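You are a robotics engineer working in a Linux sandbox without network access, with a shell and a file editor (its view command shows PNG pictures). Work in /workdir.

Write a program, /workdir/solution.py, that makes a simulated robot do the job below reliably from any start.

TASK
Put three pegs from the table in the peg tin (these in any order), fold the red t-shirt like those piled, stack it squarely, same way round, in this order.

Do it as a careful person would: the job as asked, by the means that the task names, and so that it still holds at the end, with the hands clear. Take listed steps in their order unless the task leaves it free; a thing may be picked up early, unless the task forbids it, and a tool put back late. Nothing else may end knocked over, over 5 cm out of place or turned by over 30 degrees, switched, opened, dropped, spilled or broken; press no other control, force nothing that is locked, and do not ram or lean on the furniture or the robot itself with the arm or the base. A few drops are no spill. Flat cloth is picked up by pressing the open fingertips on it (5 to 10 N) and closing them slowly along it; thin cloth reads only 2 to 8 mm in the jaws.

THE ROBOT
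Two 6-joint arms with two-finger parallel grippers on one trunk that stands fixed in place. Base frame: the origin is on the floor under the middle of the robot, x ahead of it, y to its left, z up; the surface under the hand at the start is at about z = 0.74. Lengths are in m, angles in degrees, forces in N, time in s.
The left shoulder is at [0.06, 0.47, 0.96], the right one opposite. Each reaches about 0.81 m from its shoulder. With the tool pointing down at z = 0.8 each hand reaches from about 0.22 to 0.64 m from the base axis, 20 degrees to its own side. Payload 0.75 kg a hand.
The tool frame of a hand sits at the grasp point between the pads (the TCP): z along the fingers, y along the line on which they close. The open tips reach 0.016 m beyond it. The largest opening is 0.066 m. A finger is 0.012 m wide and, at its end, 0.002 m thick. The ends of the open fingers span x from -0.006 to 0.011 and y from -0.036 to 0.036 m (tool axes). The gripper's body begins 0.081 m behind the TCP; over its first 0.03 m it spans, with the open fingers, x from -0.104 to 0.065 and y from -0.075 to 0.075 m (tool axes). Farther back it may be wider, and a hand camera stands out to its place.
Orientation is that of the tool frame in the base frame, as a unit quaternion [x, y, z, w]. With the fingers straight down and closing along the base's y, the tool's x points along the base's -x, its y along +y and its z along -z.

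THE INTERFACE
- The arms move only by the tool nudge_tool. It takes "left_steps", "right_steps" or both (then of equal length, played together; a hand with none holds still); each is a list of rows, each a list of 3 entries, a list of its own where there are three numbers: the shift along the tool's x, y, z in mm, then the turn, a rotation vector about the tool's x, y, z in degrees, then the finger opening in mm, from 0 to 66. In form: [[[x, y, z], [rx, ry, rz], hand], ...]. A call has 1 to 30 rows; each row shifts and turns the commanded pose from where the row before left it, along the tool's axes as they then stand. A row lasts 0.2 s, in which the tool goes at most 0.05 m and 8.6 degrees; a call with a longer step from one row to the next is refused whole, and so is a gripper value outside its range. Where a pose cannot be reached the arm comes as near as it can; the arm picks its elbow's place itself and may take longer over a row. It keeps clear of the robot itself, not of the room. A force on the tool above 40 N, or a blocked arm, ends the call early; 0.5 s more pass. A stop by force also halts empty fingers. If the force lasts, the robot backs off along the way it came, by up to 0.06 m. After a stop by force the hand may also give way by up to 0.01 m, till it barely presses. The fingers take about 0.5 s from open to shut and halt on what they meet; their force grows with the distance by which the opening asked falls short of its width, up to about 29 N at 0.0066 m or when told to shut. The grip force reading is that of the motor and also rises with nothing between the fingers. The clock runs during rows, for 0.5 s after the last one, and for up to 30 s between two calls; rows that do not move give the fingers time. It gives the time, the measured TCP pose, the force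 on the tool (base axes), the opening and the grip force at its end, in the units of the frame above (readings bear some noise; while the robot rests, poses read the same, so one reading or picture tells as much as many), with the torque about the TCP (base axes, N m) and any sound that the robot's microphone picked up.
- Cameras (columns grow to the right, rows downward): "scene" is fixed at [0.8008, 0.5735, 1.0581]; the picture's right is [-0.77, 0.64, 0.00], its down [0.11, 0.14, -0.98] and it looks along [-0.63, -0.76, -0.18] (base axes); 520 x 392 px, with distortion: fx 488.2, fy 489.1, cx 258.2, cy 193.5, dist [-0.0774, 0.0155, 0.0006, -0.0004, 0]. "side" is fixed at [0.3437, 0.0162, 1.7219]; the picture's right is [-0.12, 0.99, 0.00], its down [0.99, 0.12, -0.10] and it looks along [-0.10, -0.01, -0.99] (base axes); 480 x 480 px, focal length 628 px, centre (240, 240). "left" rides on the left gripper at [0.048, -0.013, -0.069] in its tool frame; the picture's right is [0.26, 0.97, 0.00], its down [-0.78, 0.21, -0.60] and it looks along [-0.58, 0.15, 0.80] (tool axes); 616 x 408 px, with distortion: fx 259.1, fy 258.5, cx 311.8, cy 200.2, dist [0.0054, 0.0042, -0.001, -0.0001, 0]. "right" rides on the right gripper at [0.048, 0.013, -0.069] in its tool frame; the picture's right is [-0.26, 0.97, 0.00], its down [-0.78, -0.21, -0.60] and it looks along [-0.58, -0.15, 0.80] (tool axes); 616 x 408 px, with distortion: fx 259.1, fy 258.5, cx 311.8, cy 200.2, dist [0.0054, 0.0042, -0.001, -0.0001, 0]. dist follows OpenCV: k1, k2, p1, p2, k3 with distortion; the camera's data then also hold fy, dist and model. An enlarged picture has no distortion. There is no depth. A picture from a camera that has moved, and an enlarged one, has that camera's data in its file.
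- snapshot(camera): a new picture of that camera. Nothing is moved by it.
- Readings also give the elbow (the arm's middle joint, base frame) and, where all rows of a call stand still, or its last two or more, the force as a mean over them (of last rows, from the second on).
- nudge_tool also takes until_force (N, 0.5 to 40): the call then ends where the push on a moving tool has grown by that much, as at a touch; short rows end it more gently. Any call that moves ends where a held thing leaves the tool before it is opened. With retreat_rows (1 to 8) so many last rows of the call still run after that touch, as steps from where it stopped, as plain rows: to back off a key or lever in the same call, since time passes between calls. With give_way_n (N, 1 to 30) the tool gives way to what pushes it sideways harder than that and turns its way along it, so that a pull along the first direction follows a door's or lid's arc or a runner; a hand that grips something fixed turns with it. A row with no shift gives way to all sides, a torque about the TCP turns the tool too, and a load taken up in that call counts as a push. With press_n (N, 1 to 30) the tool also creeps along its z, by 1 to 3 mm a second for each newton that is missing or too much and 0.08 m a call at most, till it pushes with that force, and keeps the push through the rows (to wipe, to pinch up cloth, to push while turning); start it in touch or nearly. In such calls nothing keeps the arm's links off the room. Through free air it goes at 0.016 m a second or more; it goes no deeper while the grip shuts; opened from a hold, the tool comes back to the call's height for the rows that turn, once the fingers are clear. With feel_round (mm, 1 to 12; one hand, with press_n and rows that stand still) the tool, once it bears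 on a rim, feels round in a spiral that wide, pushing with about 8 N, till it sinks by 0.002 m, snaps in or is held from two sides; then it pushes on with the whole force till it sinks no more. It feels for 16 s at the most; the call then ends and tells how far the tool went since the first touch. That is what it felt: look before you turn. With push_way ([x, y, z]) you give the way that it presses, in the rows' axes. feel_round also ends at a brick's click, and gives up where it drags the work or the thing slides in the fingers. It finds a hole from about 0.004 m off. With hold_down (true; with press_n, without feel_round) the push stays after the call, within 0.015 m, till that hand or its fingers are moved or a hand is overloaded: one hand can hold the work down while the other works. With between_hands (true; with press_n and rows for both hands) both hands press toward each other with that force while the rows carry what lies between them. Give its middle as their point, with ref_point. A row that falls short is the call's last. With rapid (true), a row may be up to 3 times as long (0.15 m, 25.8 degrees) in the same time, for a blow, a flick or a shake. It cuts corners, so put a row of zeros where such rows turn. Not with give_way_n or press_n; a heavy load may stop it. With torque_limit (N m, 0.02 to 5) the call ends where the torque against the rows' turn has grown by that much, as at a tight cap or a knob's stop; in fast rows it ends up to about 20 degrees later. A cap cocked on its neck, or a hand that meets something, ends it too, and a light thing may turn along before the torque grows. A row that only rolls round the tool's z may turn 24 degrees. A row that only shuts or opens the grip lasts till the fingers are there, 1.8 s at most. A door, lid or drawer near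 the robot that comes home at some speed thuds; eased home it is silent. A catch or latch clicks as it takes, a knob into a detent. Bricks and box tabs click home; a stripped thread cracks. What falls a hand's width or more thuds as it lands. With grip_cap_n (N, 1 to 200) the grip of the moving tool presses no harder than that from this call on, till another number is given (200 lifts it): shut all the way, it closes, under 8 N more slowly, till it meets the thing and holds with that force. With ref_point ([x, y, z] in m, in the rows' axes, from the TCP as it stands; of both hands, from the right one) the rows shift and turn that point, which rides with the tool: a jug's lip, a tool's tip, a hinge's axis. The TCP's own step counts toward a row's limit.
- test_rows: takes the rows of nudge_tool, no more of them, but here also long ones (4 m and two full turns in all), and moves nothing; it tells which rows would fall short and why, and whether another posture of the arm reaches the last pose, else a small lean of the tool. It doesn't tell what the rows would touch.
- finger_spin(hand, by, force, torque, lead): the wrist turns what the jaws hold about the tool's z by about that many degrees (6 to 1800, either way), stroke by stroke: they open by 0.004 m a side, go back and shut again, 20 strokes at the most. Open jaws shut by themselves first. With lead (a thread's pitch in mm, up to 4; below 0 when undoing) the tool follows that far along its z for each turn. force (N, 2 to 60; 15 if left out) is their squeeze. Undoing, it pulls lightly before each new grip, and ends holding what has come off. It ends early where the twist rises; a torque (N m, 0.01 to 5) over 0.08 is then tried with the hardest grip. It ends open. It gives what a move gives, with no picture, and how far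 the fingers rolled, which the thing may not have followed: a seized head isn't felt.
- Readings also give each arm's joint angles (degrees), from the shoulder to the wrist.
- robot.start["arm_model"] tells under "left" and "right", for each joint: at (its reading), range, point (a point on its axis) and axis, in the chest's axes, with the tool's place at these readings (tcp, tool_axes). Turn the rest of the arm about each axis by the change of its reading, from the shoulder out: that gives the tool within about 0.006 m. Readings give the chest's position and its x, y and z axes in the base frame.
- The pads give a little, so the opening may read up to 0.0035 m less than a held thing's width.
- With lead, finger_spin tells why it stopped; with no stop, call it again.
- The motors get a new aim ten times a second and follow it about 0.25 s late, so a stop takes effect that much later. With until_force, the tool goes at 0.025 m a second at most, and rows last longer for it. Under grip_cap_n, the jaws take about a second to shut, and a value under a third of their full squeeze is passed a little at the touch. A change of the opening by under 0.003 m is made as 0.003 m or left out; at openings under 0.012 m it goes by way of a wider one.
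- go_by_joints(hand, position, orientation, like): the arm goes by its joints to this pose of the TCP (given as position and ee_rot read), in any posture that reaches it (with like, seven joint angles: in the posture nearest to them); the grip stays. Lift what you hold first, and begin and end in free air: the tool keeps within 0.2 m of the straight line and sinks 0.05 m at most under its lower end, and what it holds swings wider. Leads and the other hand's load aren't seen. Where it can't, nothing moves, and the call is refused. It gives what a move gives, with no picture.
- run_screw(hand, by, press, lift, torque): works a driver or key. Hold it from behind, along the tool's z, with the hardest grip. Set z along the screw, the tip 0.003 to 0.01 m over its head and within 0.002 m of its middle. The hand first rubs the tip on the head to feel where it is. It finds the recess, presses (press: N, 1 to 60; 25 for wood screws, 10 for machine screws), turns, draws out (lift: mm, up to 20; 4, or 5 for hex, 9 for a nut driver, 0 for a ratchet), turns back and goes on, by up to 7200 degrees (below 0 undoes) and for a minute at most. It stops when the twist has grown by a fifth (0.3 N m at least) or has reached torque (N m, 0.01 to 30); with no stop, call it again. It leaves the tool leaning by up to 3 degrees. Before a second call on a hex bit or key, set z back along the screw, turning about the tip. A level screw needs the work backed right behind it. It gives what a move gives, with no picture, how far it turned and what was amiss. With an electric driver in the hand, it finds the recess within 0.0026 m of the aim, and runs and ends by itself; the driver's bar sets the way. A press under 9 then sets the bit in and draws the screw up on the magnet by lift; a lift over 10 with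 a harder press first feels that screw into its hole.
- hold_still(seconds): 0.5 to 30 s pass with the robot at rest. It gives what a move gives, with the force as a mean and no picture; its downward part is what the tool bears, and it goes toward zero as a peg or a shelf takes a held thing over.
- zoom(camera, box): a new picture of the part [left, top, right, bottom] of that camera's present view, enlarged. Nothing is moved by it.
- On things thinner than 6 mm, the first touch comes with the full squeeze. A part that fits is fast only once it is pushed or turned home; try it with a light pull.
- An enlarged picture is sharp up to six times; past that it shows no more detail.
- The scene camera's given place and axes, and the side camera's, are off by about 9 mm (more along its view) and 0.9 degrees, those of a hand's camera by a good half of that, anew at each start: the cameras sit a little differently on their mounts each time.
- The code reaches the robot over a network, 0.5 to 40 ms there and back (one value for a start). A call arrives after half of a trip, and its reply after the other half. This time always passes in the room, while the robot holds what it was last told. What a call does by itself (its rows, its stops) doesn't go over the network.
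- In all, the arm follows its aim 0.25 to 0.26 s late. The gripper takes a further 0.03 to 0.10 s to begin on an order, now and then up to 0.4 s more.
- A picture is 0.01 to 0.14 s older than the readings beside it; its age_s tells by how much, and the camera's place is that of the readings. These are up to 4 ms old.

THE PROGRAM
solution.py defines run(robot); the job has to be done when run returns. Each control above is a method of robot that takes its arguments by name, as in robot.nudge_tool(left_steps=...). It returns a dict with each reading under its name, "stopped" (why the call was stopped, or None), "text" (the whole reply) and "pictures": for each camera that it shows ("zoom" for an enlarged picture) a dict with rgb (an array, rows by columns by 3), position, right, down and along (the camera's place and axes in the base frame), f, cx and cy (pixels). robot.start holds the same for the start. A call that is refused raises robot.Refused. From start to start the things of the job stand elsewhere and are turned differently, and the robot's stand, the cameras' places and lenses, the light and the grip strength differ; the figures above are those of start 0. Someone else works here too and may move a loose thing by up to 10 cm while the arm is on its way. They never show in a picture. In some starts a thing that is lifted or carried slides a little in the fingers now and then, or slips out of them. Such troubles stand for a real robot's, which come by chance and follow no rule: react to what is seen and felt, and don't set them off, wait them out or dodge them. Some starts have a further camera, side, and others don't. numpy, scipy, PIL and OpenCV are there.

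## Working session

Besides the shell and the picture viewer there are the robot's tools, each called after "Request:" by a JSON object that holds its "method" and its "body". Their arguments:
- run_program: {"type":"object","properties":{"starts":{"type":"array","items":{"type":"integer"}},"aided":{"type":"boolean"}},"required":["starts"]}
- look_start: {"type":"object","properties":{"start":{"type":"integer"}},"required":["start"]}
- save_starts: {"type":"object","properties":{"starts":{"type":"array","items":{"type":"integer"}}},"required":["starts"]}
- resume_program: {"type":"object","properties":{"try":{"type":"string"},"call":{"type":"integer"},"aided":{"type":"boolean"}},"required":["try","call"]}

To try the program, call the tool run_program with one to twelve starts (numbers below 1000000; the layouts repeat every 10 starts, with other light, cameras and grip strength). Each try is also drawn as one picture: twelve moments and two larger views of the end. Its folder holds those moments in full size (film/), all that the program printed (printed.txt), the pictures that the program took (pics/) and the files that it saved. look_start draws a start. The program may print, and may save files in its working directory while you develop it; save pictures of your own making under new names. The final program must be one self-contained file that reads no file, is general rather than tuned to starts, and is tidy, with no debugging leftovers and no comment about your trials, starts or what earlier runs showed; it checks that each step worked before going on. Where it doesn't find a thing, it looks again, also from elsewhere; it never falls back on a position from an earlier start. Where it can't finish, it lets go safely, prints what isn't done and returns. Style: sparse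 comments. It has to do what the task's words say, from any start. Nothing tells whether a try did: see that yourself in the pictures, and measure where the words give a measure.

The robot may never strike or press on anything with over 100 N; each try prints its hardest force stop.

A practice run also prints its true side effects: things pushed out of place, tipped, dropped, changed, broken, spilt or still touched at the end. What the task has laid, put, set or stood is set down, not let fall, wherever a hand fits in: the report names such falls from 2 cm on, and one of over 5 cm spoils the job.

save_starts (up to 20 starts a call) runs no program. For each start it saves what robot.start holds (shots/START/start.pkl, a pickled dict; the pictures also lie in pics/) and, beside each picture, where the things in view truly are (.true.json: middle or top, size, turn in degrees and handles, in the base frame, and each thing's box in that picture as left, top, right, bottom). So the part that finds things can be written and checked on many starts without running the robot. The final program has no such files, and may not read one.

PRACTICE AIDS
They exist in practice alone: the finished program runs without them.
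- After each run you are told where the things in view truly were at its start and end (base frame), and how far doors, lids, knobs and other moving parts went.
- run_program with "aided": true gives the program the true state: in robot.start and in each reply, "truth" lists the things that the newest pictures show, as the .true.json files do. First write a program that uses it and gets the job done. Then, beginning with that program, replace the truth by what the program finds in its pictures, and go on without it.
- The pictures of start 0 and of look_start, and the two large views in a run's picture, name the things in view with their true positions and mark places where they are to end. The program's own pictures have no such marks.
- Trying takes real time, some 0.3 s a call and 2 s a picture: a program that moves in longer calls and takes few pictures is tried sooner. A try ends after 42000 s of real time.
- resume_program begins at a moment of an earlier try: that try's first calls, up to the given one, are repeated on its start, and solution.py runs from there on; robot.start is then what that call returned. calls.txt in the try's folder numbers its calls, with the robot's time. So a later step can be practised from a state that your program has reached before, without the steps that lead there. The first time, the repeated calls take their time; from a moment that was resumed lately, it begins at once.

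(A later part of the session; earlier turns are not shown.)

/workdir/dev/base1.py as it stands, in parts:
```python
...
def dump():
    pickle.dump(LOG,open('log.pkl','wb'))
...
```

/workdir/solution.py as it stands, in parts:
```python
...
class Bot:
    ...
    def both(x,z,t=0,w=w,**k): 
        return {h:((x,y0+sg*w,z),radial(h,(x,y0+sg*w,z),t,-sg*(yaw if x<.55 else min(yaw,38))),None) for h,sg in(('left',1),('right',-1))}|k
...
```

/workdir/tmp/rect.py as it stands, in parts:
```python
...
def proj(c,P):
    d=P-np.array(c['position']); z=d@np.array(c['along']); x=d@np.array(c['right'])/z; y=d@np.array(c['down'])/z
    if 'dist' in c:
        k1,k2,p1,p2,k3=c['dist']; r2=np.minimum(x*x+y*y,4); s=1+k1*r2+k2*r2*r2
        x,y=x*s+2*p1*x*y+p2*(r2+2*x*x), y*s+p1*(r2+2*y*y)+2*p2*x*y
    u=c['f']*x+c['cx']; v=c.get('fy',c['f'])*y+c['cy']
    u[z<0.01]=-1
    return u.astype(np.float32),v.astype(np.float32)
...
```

View /workdir/tmp/h.png

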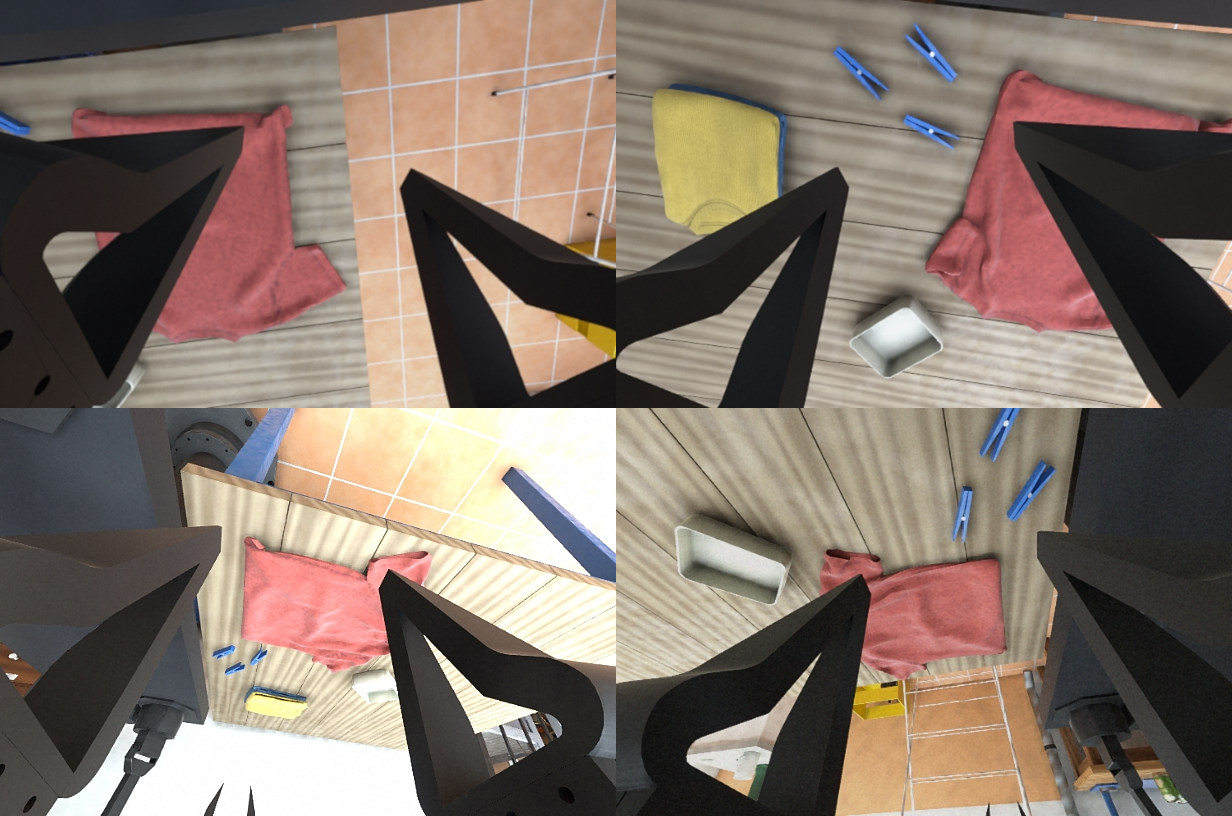

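```bash
cd /workdir; cat tmp/a2.py; python - <<'E'
import pickle,numpy as np,json
L=pickle.load(open('runs/004_start1/log.pkl','rb'))
for e in L: print(e['cam'],e['tag'],e['pic']['rgb'].shape,e['state'].get(e['cam']+'_position'),e['state'].get(e['cam']+'_joint angles'))
d=pickle.load(open('shots/1/start.pkl','rb')); print(d['arm_model'])
import glob; print(glob.glob('shots/1/*/*'))
print(open(glob.glob('shots/1/pics/*right.true.json')[0]).read()[:900])
E
```

```text
import pickle,numpy as np,cv2
from scipy.spatial.transform import Rotation as Rot
exec(open('tmp/rect.py').read().split('ims=[]')[0])
res=0.002
X,Y=np.meshgrid(np.arange(0.8,0.1,-res),np.arange(0.45,-0.65,-res),indexing='ij')
P=np.stack([X,Y,X*0+0.745],-1)
rows=[]
for s in (0,1,3):
    L=pickle.load(open(f'runs/004_start{s}/log.pkl','rb'))
    ims=[]
    for k in (1,3,15,0):
        e=L[k]; u,v=proj(e['pic'],P); w=cv2.remap(e['pic']['rgb'],u,v,1)[:,:,::-1].copy()
        for t in e['truth']:
            if t['name'] in('peg','peg tin','folded yellow t-shirt') and 'centre' in t:
                c=np.array(t['centre'][:2]); a=np.radians(t['yaw']); R=np.array([[np.cos(a),-np.sin(a)],[np.sin(a),np.cos(a)]])
                q=c+np.array([[1,1],[1,-1],[-1,-1],[-1,1]])*np.array(t['size'][:2])/2@R.T
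                cv2.polylines(w,[np.int32(np.c_[(0.45-q[:,1])/res,(0.8-q[:,0])/res])],True,(0,255,0))
        ims.append(w)
    rows.append(np.hstack(ims))
cv2.imwrite('tmp/a.png',np.vstack(rows))
left  (408, 616, 3) [0.3312, 0.1471, 1.0441] [42.2, 25.1, 0.0, 61.3, 17.8, 111.8, 46.3]
right  (408, 616, 3) [0.3275, -0.2487, 1.0501] [32.3, 11.0, 0.0, 81.3, 13.4, 108.7, 33.6]
left  (408, 616, 3) [0.3301, 0.1513, 1.0515] [48.8, 30.7, 0.0, 50.5, 2.4, 123.4, 5.0]
right  (408, 616, 3) [0.3296, -0.2516, 1.05] [40.1, 14.2, 0.0, 76.7, -2.2, 114.1, -4.6]
left  (408, 616, 3) [0.313, 0.159, 0.9279] [48.5, 21.8, 0.0, 86.8, 4.9, 86.1, 16.8]
right  (408, 616, 3) [0.282, -0.252, 0.9002] [42.4, 8.9, 0.0, 112.1, 3.3, 74.0, 11.1]
left  (408, 616, 3) [0.2365, 0.2607, 0.8707] [50.5, -8.7, 0.0, 140.0, -1.3, 38.5, 7.2]
right  (408, 616, 3) [0.3046, -0.2007, 0.8553] [47.9, 12.7, 0.0, 115.3, -0.4, 51.1, 3.9]
left  (408, 616, 3) [0.2814, 0.1247, 0.9515] [55.4, 7.0, 0.0, 103.0, 4.6, 60.8, -25.8]
right  (408, 616, 3) [0.302, -0.3957, 0.9012] [16.8, -10.9, 0.0, 134.3, 0.4, 56.4, 16.1]
left  (408, 616, 3) [0.2985, 0.1511, 1.093] [51.7, -4.8, 0.0, 91.4, 3.2, 74.6, -9.4]
right  (408, 616, 3) [0.4494, -0.3018, 1.0485] [23.1, 20.3, 0.0, 65.0, 0.7, 104.7, 3.7]
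left  (408, 616, 3) [0.3011, 0.0043, 0.9009] [62.9, 30.6, 0.0, 76.8, -0.8, 62.7, 3.2]
right  (408, 616, 3) [0.301, -0.3491, 1.05] [20.4, -20.7, 0.0, 113.5, 8.5, 81.9, -60.5]
left  (408, 616, 3) [0.297, 0.351, 1.0468] [19.7, -21.1, 0.0, 114.5, 9.3, 82.0, -61.3]
right  (408, 616, 3) [0.2713, -0.0263, 0.918] [65.5, 18.2, 0.0, 95.4, -3.4, 47.1, 7.0]
left  (408, 616, 3) [0.3276, 0.2536, 1.0506] [31.3, 10.5, 0.0, 82.0, 14.0, 108.6, 33.2]
right  (408, 616, 3) [0.3296, -0.2495, 1.0477] [32.1, 11.4, 0.0, 81.1, 13.4, 108.7, 33.4]
scene  (392, 520, 3) None None
side  (480, 480, 3) None None
{'left': {'at': [54.63, 31.05, 0.0, 49.36, 0.01, 100.94, 54.38], 'range': [[-175.0, 175.0], [-104.0, 70.0], [0.0, 0.0], [2.0, 178.0], [-175.0, 175.0], [-105.0, 126.0], [-175.0, 175.0]], 'point': [[0.06, 0.47, -0.0481], [0.06, 0.47, 0.0], [0.06, 0.47, 0.0], [0.1791, 0.3022, 0.2263], [0.2932, 0.1414, 0.2596], [0.3503, 0.061, 0.2763], [0.3489, 0.063, 0.1716]], 'axis': [[0.0, 0.0, -1.0], [0.8154, 0.5788, 0.0], [0.0, 0.0, 0.0], [0.8154, 0.5788, 0.0], [-0.5707, 0.8041, -0.1666], [0.8155, 0.5788, -0.0001], [0.0138, -0.0192, 0.9997]], 'slides': [False, False, False, False, False, False, False], 'tcp': [0.3476, 0.0648, 0.0766], 'tool_axes': [[-0.9999, 0.0035, 0.013], [0.0037, 0.9998, 0.0191], [-0.013, 0.0192, -0.9997]]}, 'right': {'at': [33.45, 4.5, 0.0, 93.89, 0.02, 82.88, 33.32], 'range': [[-175.0, 175.0], [-104.0, 70.0], [0.0, 0.0], [2.0, 178.0], [-175.0, 175.0], [-105.0, 126.0], [-175.0, 175.0]], 'point': [[0.06, -0.47, -0.048], [0.06, -0.47, 0.0], [0.06, -0.47, 0.0], [0.1292, -0.4243, 0.2944], [0.2942, -0.3152, 0.2652], [0.3768, -0.2607, 0.2506], [0.3748, -0.262, 0.1459]], 'axis': [[0.0, 0.0, 1.0], [-0.5512, 0.8344, 0.0], [0.0, 0.0, 0.0], [-0.5512, 0.8344, 0.0], [0.8254, 0.5453, -0.1459], [-0.5512,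 0.8344, 0.0004], [-0.0188, -0.0119, -0.9998]], 'slides': [False, False, False, False, False, False, False], 'tcp': [0.3731, -0.2631, 0.0509], 'tool_axes': [[-0.9998, -0.0014, 0.018], [-0.0016, 0.9999, -0.0119], [-0.018, -0.0119, -0.9998]]}}
['shots/1/pics/000_scene.png', 'shots/1/pics/000_left.json', 'shots/1/pics/000_left.png', 'shots/1/pics/000_side.true.json', 'shots/1/pics/000_scene.json', 'shots/1/pics/000_scene.true.json', 'shots/1/pics/000_right.true.json', 'shots/1/pics/000_right.png', 'shots/1/pics/000_left.true.json', 'shots/1/pics/000_side.json', 'shots/1/pics/000_right.json', 'shots/1/pics/000_side.png']
{"time_s": 0.0, "things": [{"name": "peg", "centre": [0.227, -0.165, 0.748], "size": [0.08, 0.009, 0.016], "yaw": -128.0, "tilt": 0, "foot_top_z": [0.74, 0.756]}, {"name": "peg tin", "top": [0.693, -0.176, 0.744], "size": [0.128, 0.098], "yaw": -46.0}, {"name": "peg", "centre": [0.265, -0.265, 0.748], "size": [0.08, 0.009, 0.016], "yaw": 54.0, "tilt": 0, "foot_top_z": [0.74, 0.756]}, {"name": "peg", "centre": [0.33, -0.16, 0.748], "size": [0.08, 0.009, 0.016], "yaw": 71.0, "tilt": 0, "foot_top_z": [0.74, 0.756], "box": [363, -11, 435, -1]}, {"name": "red t-shirt", "centre": [0.376, 0.122, 0.773], "corners": [[0.445, 0.081, 0.81], [0.463, 0.193, 0.745], [0.303, 0.215, 0.751], [0.305, 0.027, 0.752]], "top_z": 0.843, "own_corners": [[0.3, 0.064, 0.742], [0.337, 0.237, 0.745], [0.393, 0.188, 0.741], [0.371, 0.101, 0.741]], "lies_open": 0.18, "neck": [0.413, 0.178, 0.742], "box": [620, -16, 6
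```

```bash
cd /workdir; cat > tmp/b1.py <<'E'
import pickle,numpy as np,cv2
exec(open('tmp/rect.py').read().split('ims=[]')[0])
res=0.0015
X,Y=np.meshgrid(np.arange(0.85,0.1,-res),np.arange(0.45,-0.65,-res),indexing='ij')
P=np.stack([X,Y,X*0+0.74],-1)
L=pickle.load(open('runs/004_start1/log.pkl','rb'))
ims=[]
for k in (0,1,11,19):
    e=L[k]; u,v=proj(e['pic'],P); w=cv2.remap(e['pic']['rgb'],u,v,1)
    g=np.log(w.mean(2)+10).astype(np.float32); h=cv2.GaussianBlur(g,(0,0),.8)-cv2.GaussianBlur(g,(0,0),6)
    ims.append(np.uint8(np.clip(128+h*900,0,255)))
cv2.imwrite('tmp/a.png',np.vstack([np.hstack(ims[:2]),np.hstack(ims[2:])]))
E
python tmp/b1.py
```

```text
(no output)
```

View /workdir/tmp/a.png

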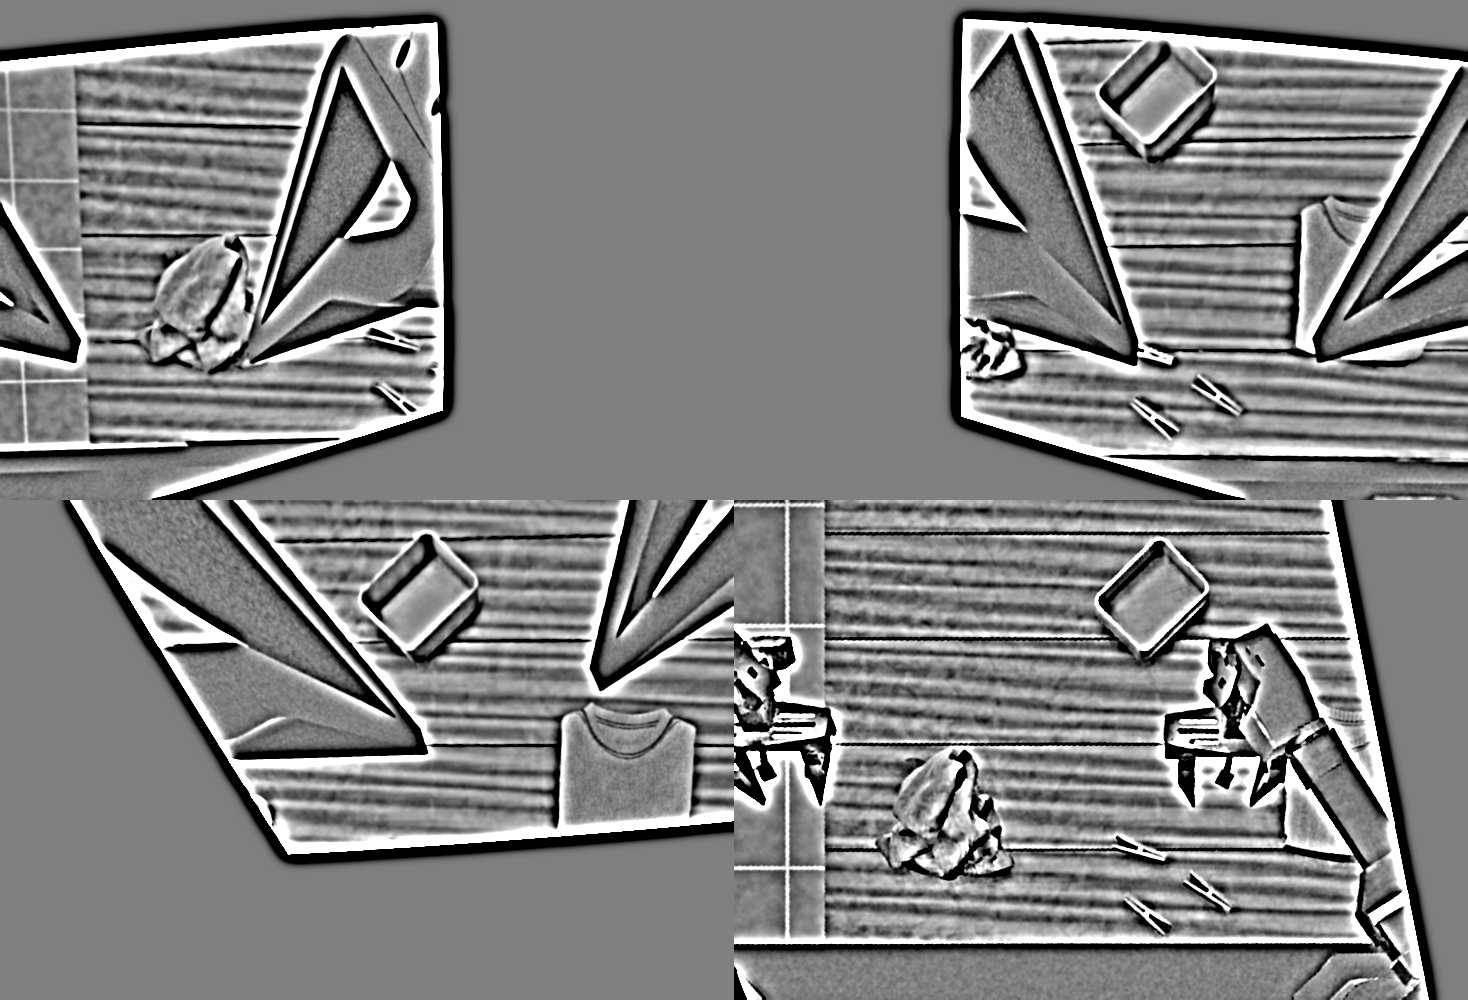

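```bash
cd /workdir; mkdir -p dev; cat > dev/vis0.py <<'E'
import pickle,json,glob,numpy as np,cv2
from scipy.spatial.transform import Rotation as Rot
from scipy.optimize import least_squares
TZ=0.74
class View:
    def __init__(s,c):
        s.rgb=c['rgb']; s.p0=np.array(c['position'],float)
        s.R0=Rot.from_matrix(np.array([c['right'],c['down'],c['along']],float).T).as_matrix()
        s.p=s.p0.copy(); s.R=s.R0.copy()
        s.K=np.array([[c['f'],0,c['cx']],[0,c.get('fy',c['f']),c['cy']],[0,0,1.]]); s.dist=np.array(c.get('dist',[0]*5),float)
    def set(s,x): s.R=Rot.from_rotvec(x[:3]).as_matrix()@s.R0; s.p=s.p0+x[3:]
    def proj(s,P):
        d=(P-s.p)@s.R; z=np.maximum(d[...,2],1e-3); x=d[...,0]/z; y=d[...,1]/z
        k1,k2,p1,p2,k3=s.dist; r2=np.minimum(x*x+y*y,4); k=1+k1*r2+k2*r2*r2
        x,y=x*k+2*p1*x*y+p2*(r2+2*x*x), y*k+p1*(r2+2*y*y)+2*p2*x*y
        return np.stack([s.K[0,0]*x+s.K[0,2],s.K[1,1]*y+s.K[1,2]],-1)
    def rays(s,uv):
        n=cv2.undistortPoints(np.array(uv,float).reshape(-1,1,2),s.K,s.dist)[:,0]
        return np.c_[n,np.ones(len(n))]
    def back(s,uv,z=TZ):
        d=s.rays(uv)@s.R.T; return s.p+d*((z-s.p[2])/d[:,2])[:,None]
def boxfit(v,things):
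    pts=[]
    for t in things:
        if 'box' in t and t['name'] in('peg','folded yellow t-shirt','folded blue t-shirt'):
            a=np.radians(t['yaw']); R=Rot.from_euler('z',a).as_matrix()
            q=np.array(t['centre'])+(np.array([[i,j,k] for i in(-1,1) for j in(-1,1) for k in(-1,1)])*np.array(t['size'])/2)@R.T
            pts.append((q,np.array(t['box'],float),t['name']))
    def f(x):
        v.set(x); r=[]
        for q,b,_ in pts:
            u=v.proj(q); r+=list(np.r_[u.min(0),u.max(0)]-b)
        return np.r_[r,x[:3]/.016*.5,x[3:]/.009*.5]
    o=least_squares(f,np.zeros(6)); v.set(o.x); return o
E
cat > tmp/b2.py <<'E'
exec(open('dev/vis0.py').read())
np.set_printoptions(precision=1,suppress=True,linewidth=200)
for s in (0,1,2):
    d=pickle.load(open(f'shots/{s}/start.pkl','rb')); T=json.load(open(f'shots/{s}/pics/000_side.true.json'))['things']
    print([(t['name'],t.get('box')) for t in T])
    v=View(d['pictures']['side']); o=boxfit(v,T); print(np.degrees(o.x[:3]),o.x[3:]*1e3,o.fun)
E
python tmp/b2.py
```

```text
[('peg', [111, 254, 158, 278]), ('peg tin', None), ('peg', [46, 292, 72, 341]), ('peg', [98, 303, 150, 318]), ('red t-shirt', [240, 299, 385, 438]), ('peg jaw', [111, 250, 162, 269]), ('peg jaw', [96, 313, 149, 322]), ('peg jaw', [57, 294, 77, 345]), ('peg tin', [85, 335, 196, 450]), ('folded yellow t-shirt', None), ('folded blue t-shirt', None)]
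[0.4 0.3 0.1] [-2.1 -1.9 17.7] [-2.1  0.2  1.5  1.   0.1 -0.9  1.2  0.9 -0.8 -0.9  0.2 -0.4  0.2  0.1  0.1 -0.1 -0.1  1. ]
[('peg', [278, 309, 301, 344]), ('peg tin', None), ('peg', [329, 305, 354, 338]), ('peg', [285, 266, 317, 290]), ('red t-shirt', [122, 185, 211, 268]), ('peg jaw', [281, 272, 315, 294]), ('peg jaw', [323, 310, 352, 341]), ('peg jaw', [280, 307, 307, 339]), ('folded yellow t-shirt', [400, 217, 480, 325]), ('folded blue t-shirt', [398, 289, 444, 331]), ('peg tin', [312, 91, 389, 160])]
[ -3.8 -12.5  -1.2] [-396.1  147.2  184.1] [  8.5   1.1   9.6  -4.9  -2.    2.7  -1.6  -2.1   5.4  10.3   2.7   8.4 -21.3  14.9 -11.4  11.2 -18.2 -52.2  27.   10.4  -2.1  -6.8  -0.6 -22.    8.2  10.2]
[('peg', [237, 161, 249, 191]), ('peg tin', None), ('peg', [211, 170, 229, 197]), ('peg', [197, 147, 227, 161]), ('red t-shirt', [176, 282, 253, 347]), ('peg jaw', [205, 173, 227, 198]), ('peg jaw', [231, 164, 247, 192]), ('folded yellow t-shirt', [132, 39, 230, 117]), ('peg jaw', [196, 142, 224, 157]), ('folded blue t-shirt', [156, 39, 231, 110]), ('peg tin', [55, 184, 116, 233])]
[-2.3  1.7  4.4] [ 12.  127.4 164.4] [ -4.9   0.2  -4.2  -2.5  -2.5  -3.5  -3.1  -5.1   2.9  -0.3  -0.4  -1.2   8.5  -5.9  10.8   9.9 -15.2  -5.2   7.8  14.6  -1.3   0.9   2.4   0.7   7.1   9.1]
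```

```bash
cd /workdir; cat >> dev/vis0.py <<'E'
RES=.002; X0,Y0=.9,.46
GX,GY=np.meshgrid(np.arange(X0,.14,-RES),np.arange(Y0,-.72,-RES),indexing='ij')
def world(rc,z=TZ):
    rc=np.asarray(rc,float); return np.stack([X0-rc[...,0]*RES,Y0-rc[...,1]*RES,0*rc[...,0]+z],-1)
def warp(v,img,z=TZ):
    u=v.proj(np.stack([GX,GY,GX*0+z],-1)).astype(np.float32); return cv2.remap(img,u[...,0],u[...,1],1)
def chroma(rgb):
    f=np.log(cv2.GaussianBlur(rgb.astype(np.float32),(0,0),1.)+6); return np.dstack([f[...,0]-f[...,1],f[...,1]-f[...,2],f.mean(2)])
def prep(v):
    c=chroma(v.rgb); w=warp(v,c); m=(w[...,2]>3.9)&(GX>.24)&(GX<.8)&(GY<.27)&(GY>-.5)&(abs(w[...,0]-.08)<.15)&(abs(w[...,1]-.2)<.2)
    v.tc=np.median(w[m],0); d=c-v.tc
    v.table=((abs(d[...,0])<.07)&(abs(d[...,1])<.11)&(d[...,2]>-.6)&(d[...,2]<.5)).astype(np.uint8)
    v.table=cv2.erode(cv2.morphologyEx(v.table,cv2.MORPH_CLOSE,np.ones((3,3))),np.ones((7,7)),borderValue=0)
    v.g=np.log(v.rgb.mean(2)+6).astype(np.float32)
def grain(v,s1):
    m=(warp(v,v.table.astype(np.float32))>.99).astype(np.float32); g=warp(v,v.g)
    m*=((v.p[2]-TZ)>.45*np.hypot(GX-v.p[0],GY-v.p[1]))
    b=lambda s: cv2.GaussianBlur(g*m,(0,0),s)/(cv2.GaussianBlur(m,(0,0),s)+1e-4)
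    return (b(s1)-b(s1*4))*m,m
def match(a,b,S,N=64):
    (ga,ma),(gb,mb)=a,b; out=[]; both=cv2.blur(ma*mb,(N,N)); C=lambda i,t: cv2.matchTemplate(i,t,cv2.TM_CCORR)
    gb,mb=[np.pad(x,S) for x in(gb,mb)]
    for r in range(0,ga.shape[0]-N,N*2//3):
        for c in range(0,ga.shape[1]-N,N*2//3):
            if both[r+N//2,c+N//2]<.45: continue
            t,tm=ga[r:r+N,c:c+N],ma[r:r+N,c:c+N]; i,im=gb[r:r+N+2*S,c:c+N+2*S],mb[r:r+N+2*S,c:c+N+2*S]
            n=C(i,t)/np.sqrt(np.maximum(C(i*i,tm)*C(im,t*t),1e-9)); n[C(im,tm)<.3*N*N]=0
            y,x=np.unravel_index(n.argmax(),n.shape); pk=n[y,x]
            if pk<.55 or y in(0,2*S): continue
            w=np.exp((n-pk)/(.05*(1.05-pk))); w/=w.sum(); yy,xx=np.mgrid[-S:S+1,-S:S+1]
            mu=np.array([(w*yy).sum(),(w*xx).sum()]); d=np.stack([yy-mu[0],xx-mu[1]])
            cov=np.einsum('iab,jab,ab->ij',d,d,w)+np.eye(2)*.15
            if x in(0,2*S): cov[1,1]+=4*S*S
            k=np.argwhere(tm*im[y:y+N,x:x+N]>0).mean(0)+[r,c]
            out.append((k,k+mu,np.linalg.cholesky(np.linalg.inv(cov)).T/RES,pk))
    return out
def bundle(V,rounds=((2.,20),(1.2,10),(.8,6),(.8,5)),sr=.05,sp=.005,extra=None):
    x=np.zeros((len(V),6))
    for s1,S in rounds:
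        G=[grain(v,s1) for v in V]; M=[]
        for i in range(len(V)):
            for j in range(i):
                m=match(G[i],G[j],S)
                if m: M.append((i,j,V[i].rays(V[i].proj(world([k[0] for k in m]))),V[j].rays(V[j].proj(world([k[1] for k in m]))),np.array([k[2] for k in m])))
        def hit(v,r):
            d=r@v.R.T; t=(TZ-v.p[2])/d[:,2]; P=v.p+d*t[:,None]
            A=np.eye(3)[None,:2]-d[:,:2,None]/d[:,2,None,None]*np.array([0,0,1.])
            e=d*t[:,None]; J=np.concatenate([np.cross(e[:,None,:],A),A],2)
            return P[:,:2],J
        for it in range(12):
            H=np.diag(np.tile([sr**-2]*3+[sp**-2]*3,len(V))); g=H@x.ravel(); rs=[]
            for i,j,ri,rj,W in M:
                (Pi,Ji),(Pj,Jj)=hit(V[i],ri),hit(V[j],rj); r=np.einsum('nab,nb->na',W,Pi-Pj); J=W@np.concatenate([Ji,-Jj],2)
                w=1/(1+(r*r).sum(1)/(max(2,12-2*it))**2)/4; k=np.r_[6*i:6*i+6,6*j:6*j+6]
                H[np.ix_(k,k)]+=np.einsum('n,nai,naj->ij',w,J,J); g[k]+=np.einsum('n,nai,na->i',w,J,r); rs.append(np.c_[Pi-Pj,np.linalg.norm(r,axis=1)])
            for i,r_,Pw in extra or []:
                P,J=hit(V[i],r_); J=J.reshape(-1,6)/.0015; r=(P-Pw).ravel()/.0015; k=np.r_[6*i:6*i+6]; H[np.ix_(k,k)]+=J.T@J; g[k]+=J.T@r
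            x-=np.linalg.solve(H,g).reshape(-1,6)
            for v,xi in zip(V,x): v.set(xi)
        rs=np.vstack(rs); print(' matches',len(rs),'median res mm',np.median(abs(rs),0)*[1e3,1e3,1])
    return x
def pegs(v):
    c=chroma(v.rgb); m=((c[...,1]<-.25)&(c[...,0]<-.2)&(c[...,2]>3.3)).astype(np.uint8)
    n,l,st,ce=cv2.connectedComponentsWithStats(cv2.morphologyEx(m,cv2.MORPH_CLOSE,np.ones((5,5)))); out=[]
    for k in range(1,n):
        uv=np.argwhere((l==k)&(m>0))[:,::-1]
        if len(uv)<20: continue
        P=v.back(uv,.749)[:,:2]; (cx,cy),(w,h),a=cv2.minAreaRect(np.float32(P))
        if .075<max(w,h)<.1 and min(w,h)<.045: out.append([cx,cy])
    return np.array(out)
E
cat > tmp/b3.py <<'E'
exec(open('dev/vis0.py').read())
import sys,time
np.set_printoptions(precision=1,suppress=True,linewidth=200)
for s in map(int,sys.argv[1:]):
    L=[e for e in pickle.load(open(f'runs/004_start{s}/log.pkl','rb')) if e['cam']!='scene']
    V=[View(e['pic']) for e in L]; [prep(v) for v in V]
    t0=time.time(); x=bundle(V); print('t',time.time()-t0)
    T=np.array([t['pivot'][:2] for t in L[-1]['truth'] if t['name']=='peg jaw'])
    for cam in('left','right','side'):
      for e,v,xi in zip(L,V,x):
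        if e['cam']!=cam: continue
        er=[(p-T[np.linalg.norm(T-p,axis=1).argmin()])*1e3 for p in pegs(v)]
        Rt=Rot.from_quat(e['state'][cam+'_ee_rot']) if cam!='side' else Rot.identity()
        print(cam,'rot',np.degrees(xi[:3]),'tool',np.degrees(Rt.inv().apply(xi[:3])),'pos',xi[3:]*1e3,'peg',*er)
    G=[grain(v,.8) for v in V]; cv2.imwrite('tmp/a.png',np.uint8(np.clip(128+900*sum(g for g,m in G)/(sum(m for g,m in G)+.01),0,255)))
    pickle.dump(x,open(f'tmp/x{s}.pkl','wb'))
E
python tmp/b3.py 1
```

```text
 matches 1587 median res mm [0.4 1.5 0.8]
 matches 1797 median res mm [0.1 0.6 0.3]
 matches 1819 median res mm [0.  0.5 0.2]
 matches 1814 median res mm [0.  0.5 0.2]
t 17.08280658721924
left rot [-2.4  2.7 -0.7] tool [1.8 2.7 1.6] pos [4.6 1.1 6.8] peg [-0.4 -0.3] [-1.5 -4.3]
left rot [-1.3  3.5 -0.4] tool [2.9 1.6 1.8] pos [ 2.  -1.1  6. ] peg
left rot [-1.5  3.4  0.1] tool [3.  2.2 0.8] pos [ 1.7 -3.2  7.7] peg
left rot [-0.9  2.8  0.4] tool [ 2.5  1.4 -0.8] pos [-0.6 -4.   2.9] peg
left rot [-0.3  3.2 -0.3] tool [ 3.2  0.3 -0.2] pos [-1.2  0.8  5.8] peg [ 1.3 -0.2] [-1.2 -6.3] [-0.3 -6.9]
left rot [-0.3  3.  -0.9] tool [ 2.9  1.2 -0.1] pos [-1.9  1.1  4. ] peg [ 1.7 -0.9]
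left rot [-0.1  3.2 -0.1] tool [ 2.8  1.6 -0.4] pos [ 0.3 -0.3  8.5] peg [-6.9  1.1] [ 1.5 -1.5]
left rot [-1.4  2.7 -0.9] tool [ 3.  -0.9  0.4] pos [-3.6 -2.7  1.1] peg [2.4 0.3] [-2.8 -8.3] [-0.3 -5.6]
left rot [-2.8  2.5 -0.4] tool [2.4 2.5 1.5] pos [ 2.1 -1.   4.5] peg
right rot [ 1.6 -0.5  0.3] tool [-1.3 -0.5 -0.9] pos [-0.4 -0.3 -1.5] peg [-0.4 -2.5] [ 0.1 -3.2]
right rot [1.5 0.1 0.5] tool [-0.8 -0.9 -0.9] pos [ 0.2  1.2 -1. ] peg [  49.6 -225.1] [-0.8 -3.3]
right rot [ 1.4 -0.   0.1] tool [-1.1 -0.7 -0.4] pos [0.5 1.6 0.8] peg [ 0.1 -3.1] [-2.8 -4.4]
right rot [ 1.4 -0.   0.2] tool [-1.  -1.  -0.1] pos [-0.8  1.8  1.7] peg [-0.8 -2.7]
right rot [ 1.1 -1.   0.3] tool [-1.1 -1.  -0.3] pos [1.4 0.  0.4] peg
right rot [ 1.3 -0.7  0.7] tool [-0.8 -1.1 -0.8] pos [-1.3  0.8 -1.6] peg
right rot [ 1.1 -0.6  0.5] tool [ 0.3 -1.2 -0.6] pos [0.1 1.6 1.3] peg [-0.6 -1.5] [-0.6 -1.7]
right rot [1.3 0.1 0.4] tool [-0.8 -1.1 -0.1] pos [-3.2  0.1  1.2] peg
right rot [ 1.6 -0.5  0.3] tool [-1.3 -0.5 -0.9] pos [-0.4 -0.3 -1.3] peg [-0.7 -3.1] [-0.7 -3.4]
side rot [-0.3 -0.1  0.1] tool [-0.3 -0.1  0.1] pos [ 0.5  2.8 -9.1] peg [ 0.4 -2.8]
```

```bash
cd /workdir; (python tmp/b3.py 0 2 > tmp/o1.txt & python tmp/b3.py 3 4 9 > tmp/o2.txt; wait); cat tmp/o1.txt tmp/o2.txt | cut -c1-130 | awk 'NR%24<=24' | grep -v "^t " | awk '{print}' | head -125 | sed 's/  */ /g' | awk 'NR%2==0 || /matches/' 
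```

```text
 matches 1179 median res mm [0.4 1.3 0.7]
 matches 1340 median res mm [0. 0.7 0.3]
 matches 1331 median res mm [0. 0.5 0.2]
 matches 1326 median res mm [0. 0.5 0.2]
left rot [ 0.2 1.6 -0.6] tool [0.6 1.3 0.9] pos [ 1.5 0.2 -0.1] peg
left rot [ 0.4 1.1 -0.1] tool [ 0.5 1.1 -0. ] pos [-2.3 0.7 -0.3] peg
left rot [ 0.7 0.9 -0.7] tool [0.6 1. 0.5] pos [-0.3 1.3 -3.8] peg [ 1.6 -2.7]
left rot [-0.1 1.1 -0.7] tool [1.2 0.1 0.5] pos [-0.9 -0.2 -2.5] peg [0.9 5.1]
right rot [ 0.4 -1.1 -0.5] tool [-0.6 -1.1 0.3] pos [-2.6 0.1 -1.3] peg
right rot [ 0.8 -1. -0. ] tool [-0.2 -1.3 -0. ] pos [ 0. -2.2 -0.3] peg [ -71.4 -113.5] [2.1 3.6]
right rot [ 0.3 -1.4 -0. ] tool [-0.3 -1.4 0. ] pos [-2.2 -0.2 -1.3] peg
right rot [ 0.3 -0.9 -0.2] tool [ 0.9 -0.5 0. ] pos [ 5.4 -0.5 -1.5] peg
right rot [ 0.4 -1.1 -0.5] tool [-0.6 -1.1 0.3] pos [-2.6 0.1 -1.1] peg
 matches 1257 median res mm [0.5 2.5 0.9]
 matches 1943 median res mm [0.2 0.8 0.5]
 matches 2016 median res mm [0. 0.5 0.3]
 matches 2014 median res mm [0. 0.5 0.2]
left rot [-3.9 -1.5 -2.3] tool [ 2.6 -1.5 3.7] pos [ 1.3 -5.4 8.9] peg [5.8 0.7] [5.6 0.1]
left rot [-3.5 -1.1 -2.8] tool [ 1.6 -2.8 3.3] pos [-0.8 -5.3 7.4] peg
left rot [-3.2 -1.8 -2.4] tool [-0.7 -3.5 2.6] pos [-6.5 -2.2 9. ] peg [4.4 2. ] [4.2 1.1] [ 3.8 -0.8]
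left rot [-3. -1.3 -2.7] tool [ 0.8 -3.2 2.6] pos [-7.3 -5.7 10. ] peg [ 3.8 -0.3]
left rot [-3.7 -2. -2.4] tool [ 2.4 -2. 3.7] pos [ 3. -3.3 7.5] peg
right rot [ 2.5 -0.9 -3.6] tool [-2.5 -2.3 2.8] pos [ 0.9 0.2 -11.3] peg [ 4.8 -0.5] [4.3 0.9]
right rot [ 3. -0.1 -5.8] tool [-2. -2.1 5.8] pos [ 4.2 6. -8.4] peg [ 7.6 -2. ] [ 4.3 -0.1] [ 4.2 -1.5]
right rot [ 2.6 -1.2 -3.8] tool [-2.7 -2. 3.4] pos [ 5.2 -1.2 -8.5] peg
right rot [ 3.6 2. -4.9] tool [-1.7 -2.1 5.8] pos [ 4.2 9. -2.8] peg
side rot [ 0.6 -0.1 -0.3] tool [ 0.6 -0.1 -0.3] pos [-3.1 4.9 0.7] peg
 matches 1127 median res mm [0.4 1.8 0.8]
 matches 1493 median res mm [0.1 0.9 0.4]
 matches 1481 median res mm [0. 0.7 0.3]
 matches 1484 median res mm [0. 0.7 0.3]
left rot [-1. -2.3 0.8] tool [-0.5 -2.4 -1.1] pos [-1.7 -3.8 -5.6] peg
left rot [-0.9 -2.2 0. ] tool [-0.9 -2.2 0.2] pos [ 1.5 -0.5 1. ] peg
left rot [-1.9 -1.7 0.6] tool [-0.7 -2.5 -0.4] pos [-2. -2.6 1.7] peg [-0.3 7.5] [-1.6 11.9]
left rot [-0.5 -2.2 0.8] tool [-2.2 -0.9 -0.4] pos [ 1.1 1.8 -0. ] peg [-0.5 7. ]
right rot [ 2.6 2.2 -0.9] tool [-2.8 2.2 -0.3] pos [2.3 0.1 8.2] peg [-0.3 5.8]
right rot [ 2. 2.2 -1.9] tool [-3.2 0.9 1.1] pos [1. 2.5 5.1] peg
right rot [ 2.6 1.2 -2.1] tool [-2.6 1.1 2.1] pos [-1. 6.4 2.8] peg
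right rot [ 2.1 2.1 -0.7] tool [-2.2 -1.7 1.1] pos [0.2 3.5 4.3] peg [0.1 8.2]
right rot [ 2.6 2.3 -0.9] tool [-2.8 2.3 -0.3] pos [2.5 0.6 8.3] peg [0.4 6.9]
 matches 1621 median res mm [0.5 2.3 0.8]
 matches 1648 median res mm [0.1 0.7 0.4]
 matches 1657 median res mm [0. 0.6 0.3]
 matches 1664 median res mm [0. 0.6 0.2]
left rot [2.3 0.3 0.3] tool [-1.9 0.2 -1.2] pos [-1.2 -2. -0. ] peg [-1.1 -2.7]
left rot [1.8 0.2 0.3] tool [-1.3 1.1 -0.6] pos [-1.4 1.1 0.2] peg
left rot [1.4 0.3 0.4] tool [-0. 1.5 -0.4] pos [ 1.5 1.4 -1.6] peg [-3.4 1.2] [-1.6 5.3] [-0.9 -0.5]
left rot [ 1.4 -0.2 0.6] tool [-0.9 1.1 -0.5] pos [ 0.2 0.7 -2.7] peg [-3.5 -0. ]
left rot [2.1 0.6 0.2] tool [-1.8 0.6 -1.1] pos [-1.1 -1.3 0.4] peg
right rot [-2.4 -0.8 0.8] tool [2.4 1.1 0.2] pos [-1.8 2.2 -0.7] peg
right rot [-2.3 -0.7 2.2] tool [ 2.1 1.1 -2.3] pos [ 0.5 -1.7 1.3] peg [-0.1 -1.4] [ 1.4 -0.7]
right rot [-2.8 -0. 0.6] tool [ 2.7 0.9 -0.2] pos [-1.6 2.8 0.4] peg [-2.8 -2.6]
right rot [-2.3 -1.8 1.7] tool [ 2. 1.1 -2.5] pos [-0.2 -2.3 -0.9] peg
side rot [ 0.2 -0.1 -0.3] tool [ 0.2 -0.1 -0.3] pos [ 1.8 -3.9 0.2] peg
 matches 1491 median res mm [0.4 2.2 0.7]
 matches 1724 median res mm [0.1 0.7 0.4]
 matches 1744 median res mm [0. 0.6 0.3]
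 matches 1743 median res mm [0. 0.5 0.2]
left rot [1.8 1.4 3.5] tool [ 1.2 2.2 -3.3] pos [ 4.1 -1.5 4.2] peg
left rot [-1.1 2.8 4.3] tool [ 2. 1.2 -4.7] pos [-1. -2.2 0.3] peg
left rot [0.8 3.1 3.8] tool [ 0.9 2.2 -4.3] pos [-1.8 -2.5 4.2] peg [-0.9 1.7] [-3.1 3.8]
left rot [-0.4 3. 3.7] tool [ 2.3 0.1 -4.1] pos [-4. -2.6 3.1] peg [-2.7 2.9] [ 1. -1.3]
right rot [-1.8 -0.4 -3.9] tool [ 0. -0.4 4.3] pos [1.2 3.3 1.2] peg [-2. -0.6] [ 2.2 -2.1] [-0.2 1.6]
right rot [-1.2 -0.6 -4.1] tool [0.2 0. 4.3] pos [-1.1 1.4 2. ] peg [ 3.1 -0.5]
right rot [ 0.2 -0.4 -4. ] tool [-0.2 -0.4 4. ] pos [2.3 3. 0.4] peg
right rot [ 0.1 0.9 -4.1] tool [-0.2 0.1 4.2] pos [-1.7 -2.7 2.3] peg [ 1.7 -1.4] [0.4 2.4]
right rot [-1.9 -0.4 -3.9] tool [ 0.1 -0.4 4.3] pos [1.1 3.7 0.9] peg [-1. -0.5] [ 1.8 -2.9]
```

```bash
cd /workdir; cat >> dev/vis0.py <<'E'
JN=[0,1,3,4,5,6]
def fk(model,chest,q):
    R=Rot.identity(); t=np.zeros(3); P=[];A=[]
    for j in JN:
        p=R.apply(model['point'][j])+t; a=R.apply(model['axis'][j]); a/=np.linalg.norm(a); P.append(p); A.append(a)
        d=Rot.from_rotvec(a*np.radians(q[j]-model['at'][j])); R=d*R; t=d.apply(t-p)+p
    return np.array(P)+chest,np.array(A),R.apply(model['tcp'])+t+chest
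E
cat > tmp/b4.py <<'E'
exec(open('dev/vis0.py').read())
import sys
np.set_printoptions(precision=1,suppress=True,linewidth=200)
for s in (0,1,2,3,4,9):
    L=[e for e in pickle.load(open(f'runs/004_start{s}/log.pkl','rb')) if e['cam']!='scene']; x=pickle.load(open(f'tmp/x{s}.pkl','rb'))
    d=pickle.load(open(f'shots/{s}/start.pkl','rb'))
    for flex in (0,1):
      A=[];b=[];tc=[]
      for e,xi in zip(L,x):
        h=e['cam']
        if h=='side': continue
        P,Ax,tcp=fk(d['arm_model'][h],np.array(d['chest position']),e['state'][h+'_joint angles']); c=np.array(e['pic']['position']); R=Rot.from_quat(e['state'][h+'_ee_rot']).as_matrix()
        J=np.vstack([Ax.T,np.cross(Ax,c-P).T]); Mo=np.zeros((6,6)); Mo[:3,:3]=R; Mo[3:,3:]=R
        ms=[((P[1]+P[2])/2,1),((P[2]+P[4])/2,1),((P[4]+tcp)/2,1)]
        tau=np.array([sum(np.cross(p-P[j],[0,0,-m])@Ax[j] for k,(p,m) in enumerate(ms) if j<=(1,3,5)[k]) for j in range(6)])
        tau/=np.array([1,1,.5,.1,.1,1])
        blk=np.hstack([J*np.radians([.5,.5,.7,2,2,2]),Mo*np.r_[[.008]*3,[.004]*3],J*tau*np.radians(1.)*flex])
        row=np.zeros((6,42)); row[:,(h=='right')*18:(h=='right')*18+18]=blk
        row[2,36]=.02; row[3:,36]=np.cross([0,0,.02],c); row[3,37]=.01; row[4,38]=.01; row[3:,39]=(c-[.4,0,.74])*.02
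        A.append(row); b.append(xi); tc.append((h,np.cross(Ax,tcp-P).T*np.radians([.5,.5,.7,2,2,2]),tau))
      w=np.tile([1/.004]*3+[1/.0012]*3,len(A)); A=np.vstack(A); b=np.concatenate(b)
      k=np.linalg.solve((A.T*w*w)@A+np.eye(42),(A.T*w*w)@b); r=(b-A@k).reshape(-1,6)
      print(s,flex,'res',np.degrees(r[:,:3]).std(0).round(2).tolist(),r[:,3:].std(0)*1e3,'gauge',k[36]*1.15,k[37:39]*10,k[39]*2)
      if flex:
        for o in(0,18): print('    dq',k[o:o+6]*[.5,.5,.7,2,2,2],'mount',np.degrees(k[o+6:o+9]*.008),k[o+9:o+12]*4,'flex',k[o+12:o+18])
E
python tmp/b4.py
```

```text
0 0 res [0.09, 0.05, 0.07] [0.4 0.5 0.5] gauge -0.020491566012020398 [-0.  -0.9] -0.7536571022995855
0 1 res [0.07, 0.05, 0.07] [0.4 0.6 0.4] gauge -0.03184209418201111 [-0.  -0.9] -0.7635521589955417
    dq [-0.5  0.2  0.1  0.6  0.7 -1. ] mount [0.1 0.1 0.1] [ 2.  -1.3 -2.5] flex [ 0.   0.1  0.1 -0.2 -0.1  0. ]
    dq [ 0.4 -0.1  0.3 -0.2 -1.4  0.4] mount [-0.3 -0.1  0.1] [ 3.7 -3.9 -2.5] flex [ 0.  -0.  -0.  -0.1 -0.2 -0. ]
1 0 res [0.13, 0.09, 0.1] [0.6 0.8 1.1] gauge -0.39781806704747186 [-0.1 -1.4] -0.367004078792838
1 1 res [0.11, 0.09, 0.1] [0.6 0.8 1. ] gauge -0.3678219529843849 [-0.1 -1.3] -0.3466736625715025
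    dq [-1.  -0.4 -0.   2.1  1.2 -1.2] mount [1.1 0.4 0.1] [-1.8 -2.5 -2.8] flex [ 0.  -0.2  0.5  0.3 -0.3 -0. ]
    dq [ 0.3 -0.1 -0.1  0.7 -1.  -0.7] mount [-0.2 -0.1 -0. ] [-0.9 -0.6 -2.1] flex [ 0.   0.2  0.2  0.3 -0.2 -0. ]
2 0 res [0.18, 0.1, 0.08] [0.8 0.8 0.7] gauge -0.2399972469581612 [-2.5  2.2] 0.9876372979665062
2 1 res [0.15, 0.1, 0.08] [0.8 0.8 0.8] gauge -0.24634235589835835 [-2.4  2.1] 1.002587649737617
    dq [-0.1 -0.8  0.4  1.2 -3.3 -2.9] mount [-0.3 -0.1  0.2] [-1.2 -5.3 -6.3] flex [ 0.   0.1  0.4  0.3 -0.2 -0. ]
    dq [-0.9 -0.1  0.1  2.8 -2.6  2.7] mount [0.3 0.1 0.2] [-5.5 -4.5  8. ] flex [ 0.   0.   0.2 -0.  -0.1 -0. ]
3 0 res [0.12, 0.22, 0.12] [0.7 0.9 1.2] gauge 0.38720591440964663 [-1.1  4.4] 0.43231768750750094
3 1 res [0.11, 0.2, 0.11] [0.7 0.9 1.2] gauge 0.36419038133100257 [-1.   4.4] 0.4465778825907682
    dq [ 0.8  0.1 -0.1 -0.7 -2.6  1. ] mount [ 0.1 -0.3 -0. ] [-2.9 -0.8 -1.1] flex [ 0.   0.2  0.2 -0.  -0.3 -0. ]
    dq [-1.2 -0.  -0.2  2.6  0.5 -0.2] mount [-0.5  0.2  0. ] [ 0.6 -1.3 -1.6] flex [ 0.  -0.2  0.4 -0.3 -0.2  0. ]
4 0 res [0.12, 0.1, 0.07] [0.7 0.8 0.6] gauge -0.1566972292383662 [ 2.1 -0.2] -0.4102809305348715
4 1 res [0.08, 0.1, 0.07] [0.6 0.7 0.6] gauge -0.13379580865358842 [ 2.2 -0.3] -0.4265291641102856
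    dq [ 0.4  0.4 -0.1 -1.   1.6  1.2] mount [ 0.1 -0.1 -0.1] [3.  1.  0.3] flex [ 0.  -0.1 -0.5  0.1 -0.1 -0. ]
    dq [ 0.8 -0.1  0.1 -2.4  1.4 -0.2] mount [ 0.2 -0.2 -0. ] [-0.5  2.4 -0.5] flex [ 0.   0.2 -0.2 -0.4  0.5 -0. ]
9 0 res [0.3, 0.13, 0.1] [0.8 0.8 0.8] gauge 0.08828847365115614 [ 3.1 -2.4] 0.3685015426346937
9 1 res [0.26, 0.15, 0.1] [0.7 0.8 0.8] gauge 0.08614778894283744 [ 3.6 -2.4] 0.423220701252967
    dq [-0.6 -0.3 -0.   1.   2.   3.2] mount [ 0.2  0.2 -0.2] [-3.5  0.2  0.1] flex [ 0.   0.2  0.1 -0.2  0.3 -0. ]
    dq [ 0.4 -0.2 -0.  -0.2 -0.1  4.4] mount [-0.2 -0.1  0.2] [ 2.2  1.2 -0.7] flex [0.  0.3 0.2 0.1 0.5 0. ]
```

```bash
cd /workdir
cat > tmp/c1.py <<'E'
exec(open('dev/vis0.py').read())
res=.003
X,Y=np.meshgrid(np.arange(1.0,0.08,-res),np.arange(0.55,-0.95,-res),indexing='ij'); P=np.stack([X,Y,X*0+.74],-1)
ims=[]
px=lambda x,y:(int((.55-y)/res),int((1-x)/res))
for l in range(10):
    st=[]
    for s in range(l,40,10):
        d=pickle.load(open(f'shots/{s}/start.pkl','rb'))
        for cam in('side','scene'):
            v=View(d['pictures'][cam]); u=v.proj(P).astype(np.float32); w=cv2.remap(v.rgb,u[...,0],u[...,1],1).astype(float)
            w[w.max(2)<60]=np.nan; st.append((cam,w))
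    import warnings; warnings.simplefilter('ignore')
    a=np.nanmedian([w for c,w in st if c=='side'],0); b=np.nanmedian([w for c,w in st if c=='scene'],0); a=np.where(np.isnan(a),b*.7,a)
    o=np.uint8(np.nan_to_num(a))[:,:,::-1].copy()
    for r in(.6,.7): cv2.circle(o,px(.06,-.47),int(r/res),(255,0,255),1)
    T=np.array([[.25,.155],[.49,.155],[.47,.19],[.54,.24],[.61,.155],[.64,.06]]); T=np.vstack([T,T[::-1]*[1,-1]])
    cv2.polylines(o,[np.array([px(*p) for p in T])],True,(0,0,255),1)
    cv2.putText(o,str(l),(5,25),0,1,(0,255,0),2); ims.append(o)
ims+=[ims[0]*0]*2
cv2.imwrite('tmp/a.png',np.vstack([np.hstack(ims[i*3:i*3+3]) for i in range(4)]))
for s in range(10):
    T={}
    for f in glob.glob(f'shots/{s}*/pics/*.true.json')+glob.glob(f'shots/*{s}/pics/*.true.json'):
        if int(f.split('/')[1])%10==s:
            for t in json.load(open(f))['things']:
                if t['name'] in('peg tin','folded yellow t-shirt') : T.setdefault(t['name'],set()).add((tuple(t.get('top',t.get('centre'))),t['yaw']))
    print(s,T)
E
python tmp/c1.py
```

```text
0 {'peg tin': {((0.486, -0.113, 0.744), 148.0), ((0.486, -0.113, 0.76), 148.0)}, 'folded yellow t-shirt': {((0.381, -0.444, 0.771), -89.0), ((0.38, -0.444, 0.771), -89.0)}}
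1 {'peg tin': {((0.693, -0.176, 0.76), -46.0), ((0.693, -0.176, 0.744), -46.0)}, 'folded yellow t-shirt': {((0.427, -0.459, 0.771), -95.0)}}
2 {'peg tin': {((0.666, -0.174, 0.76), -2.0), ((0.666, -0.174, 0.744), -2.0)}, 'folded yellow t-shirt': {((0.374, -0.487, 0.771), -63.0)}}
3 {'peg tin': {((0.441, -0.056, 0.76), -111.0), ((0.441, -0.056, 0.744), -111.0)}, 'folded yellow t-shirt': {((0.42, -0.393, 0.771), -95.0)}}
4 {'peg tin': {((0.724, -0.215, 0.744), -2.0), ((0.724, -0.215, 0.76), -2.0)}, 'folded yellow t-shirt': {((0.489, -0.375, 0.771), -103.0), ((0.49, -0.375, 0.771), -103.0)}}
5 {'peg tin': {((0.433, -0.059, 0.76), -5.0), ((0.433, -0.059, 0.744), -5.0)}, 'folded yellow t-shirt': {((0.403, -0.425, 0.771), -77.0)}}
6 {'peg tin': {((0.614, -0.096, 0.744), 93.0), ((0.614, -0.096, 0.76), 93.0)}, 'folded yellow t-shirt': {((0.462, -0.544, 0.771), -81.0)}}
7 {'peg tin': {((0.431, -0.156, 0.744), -21.0), ((0.431, -0.156, 0.76), -21.0)}, 'folded yellow t-shirt': {((0.37, -0.381, 0.771), -79.0), ((0.37, -0.382, 0.771), -79.0)}}
8 {'peg tin': {((0.469, -0.159, 0.76), -123.0), ((0.469, -0.159, 0.744), -123.0)}, 'folded yellow t-shirt': {((0.466, -0.4, 0.771), -72.0)}}
9 {'peg tin': {((0.663, -0.11, 0.76), -9.0), ((0.663, -0.11, 0.744), -9.0)}, 'folded yellow t-shirt': {((0.383, -0.341, 0.771), -74.0)}}
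```

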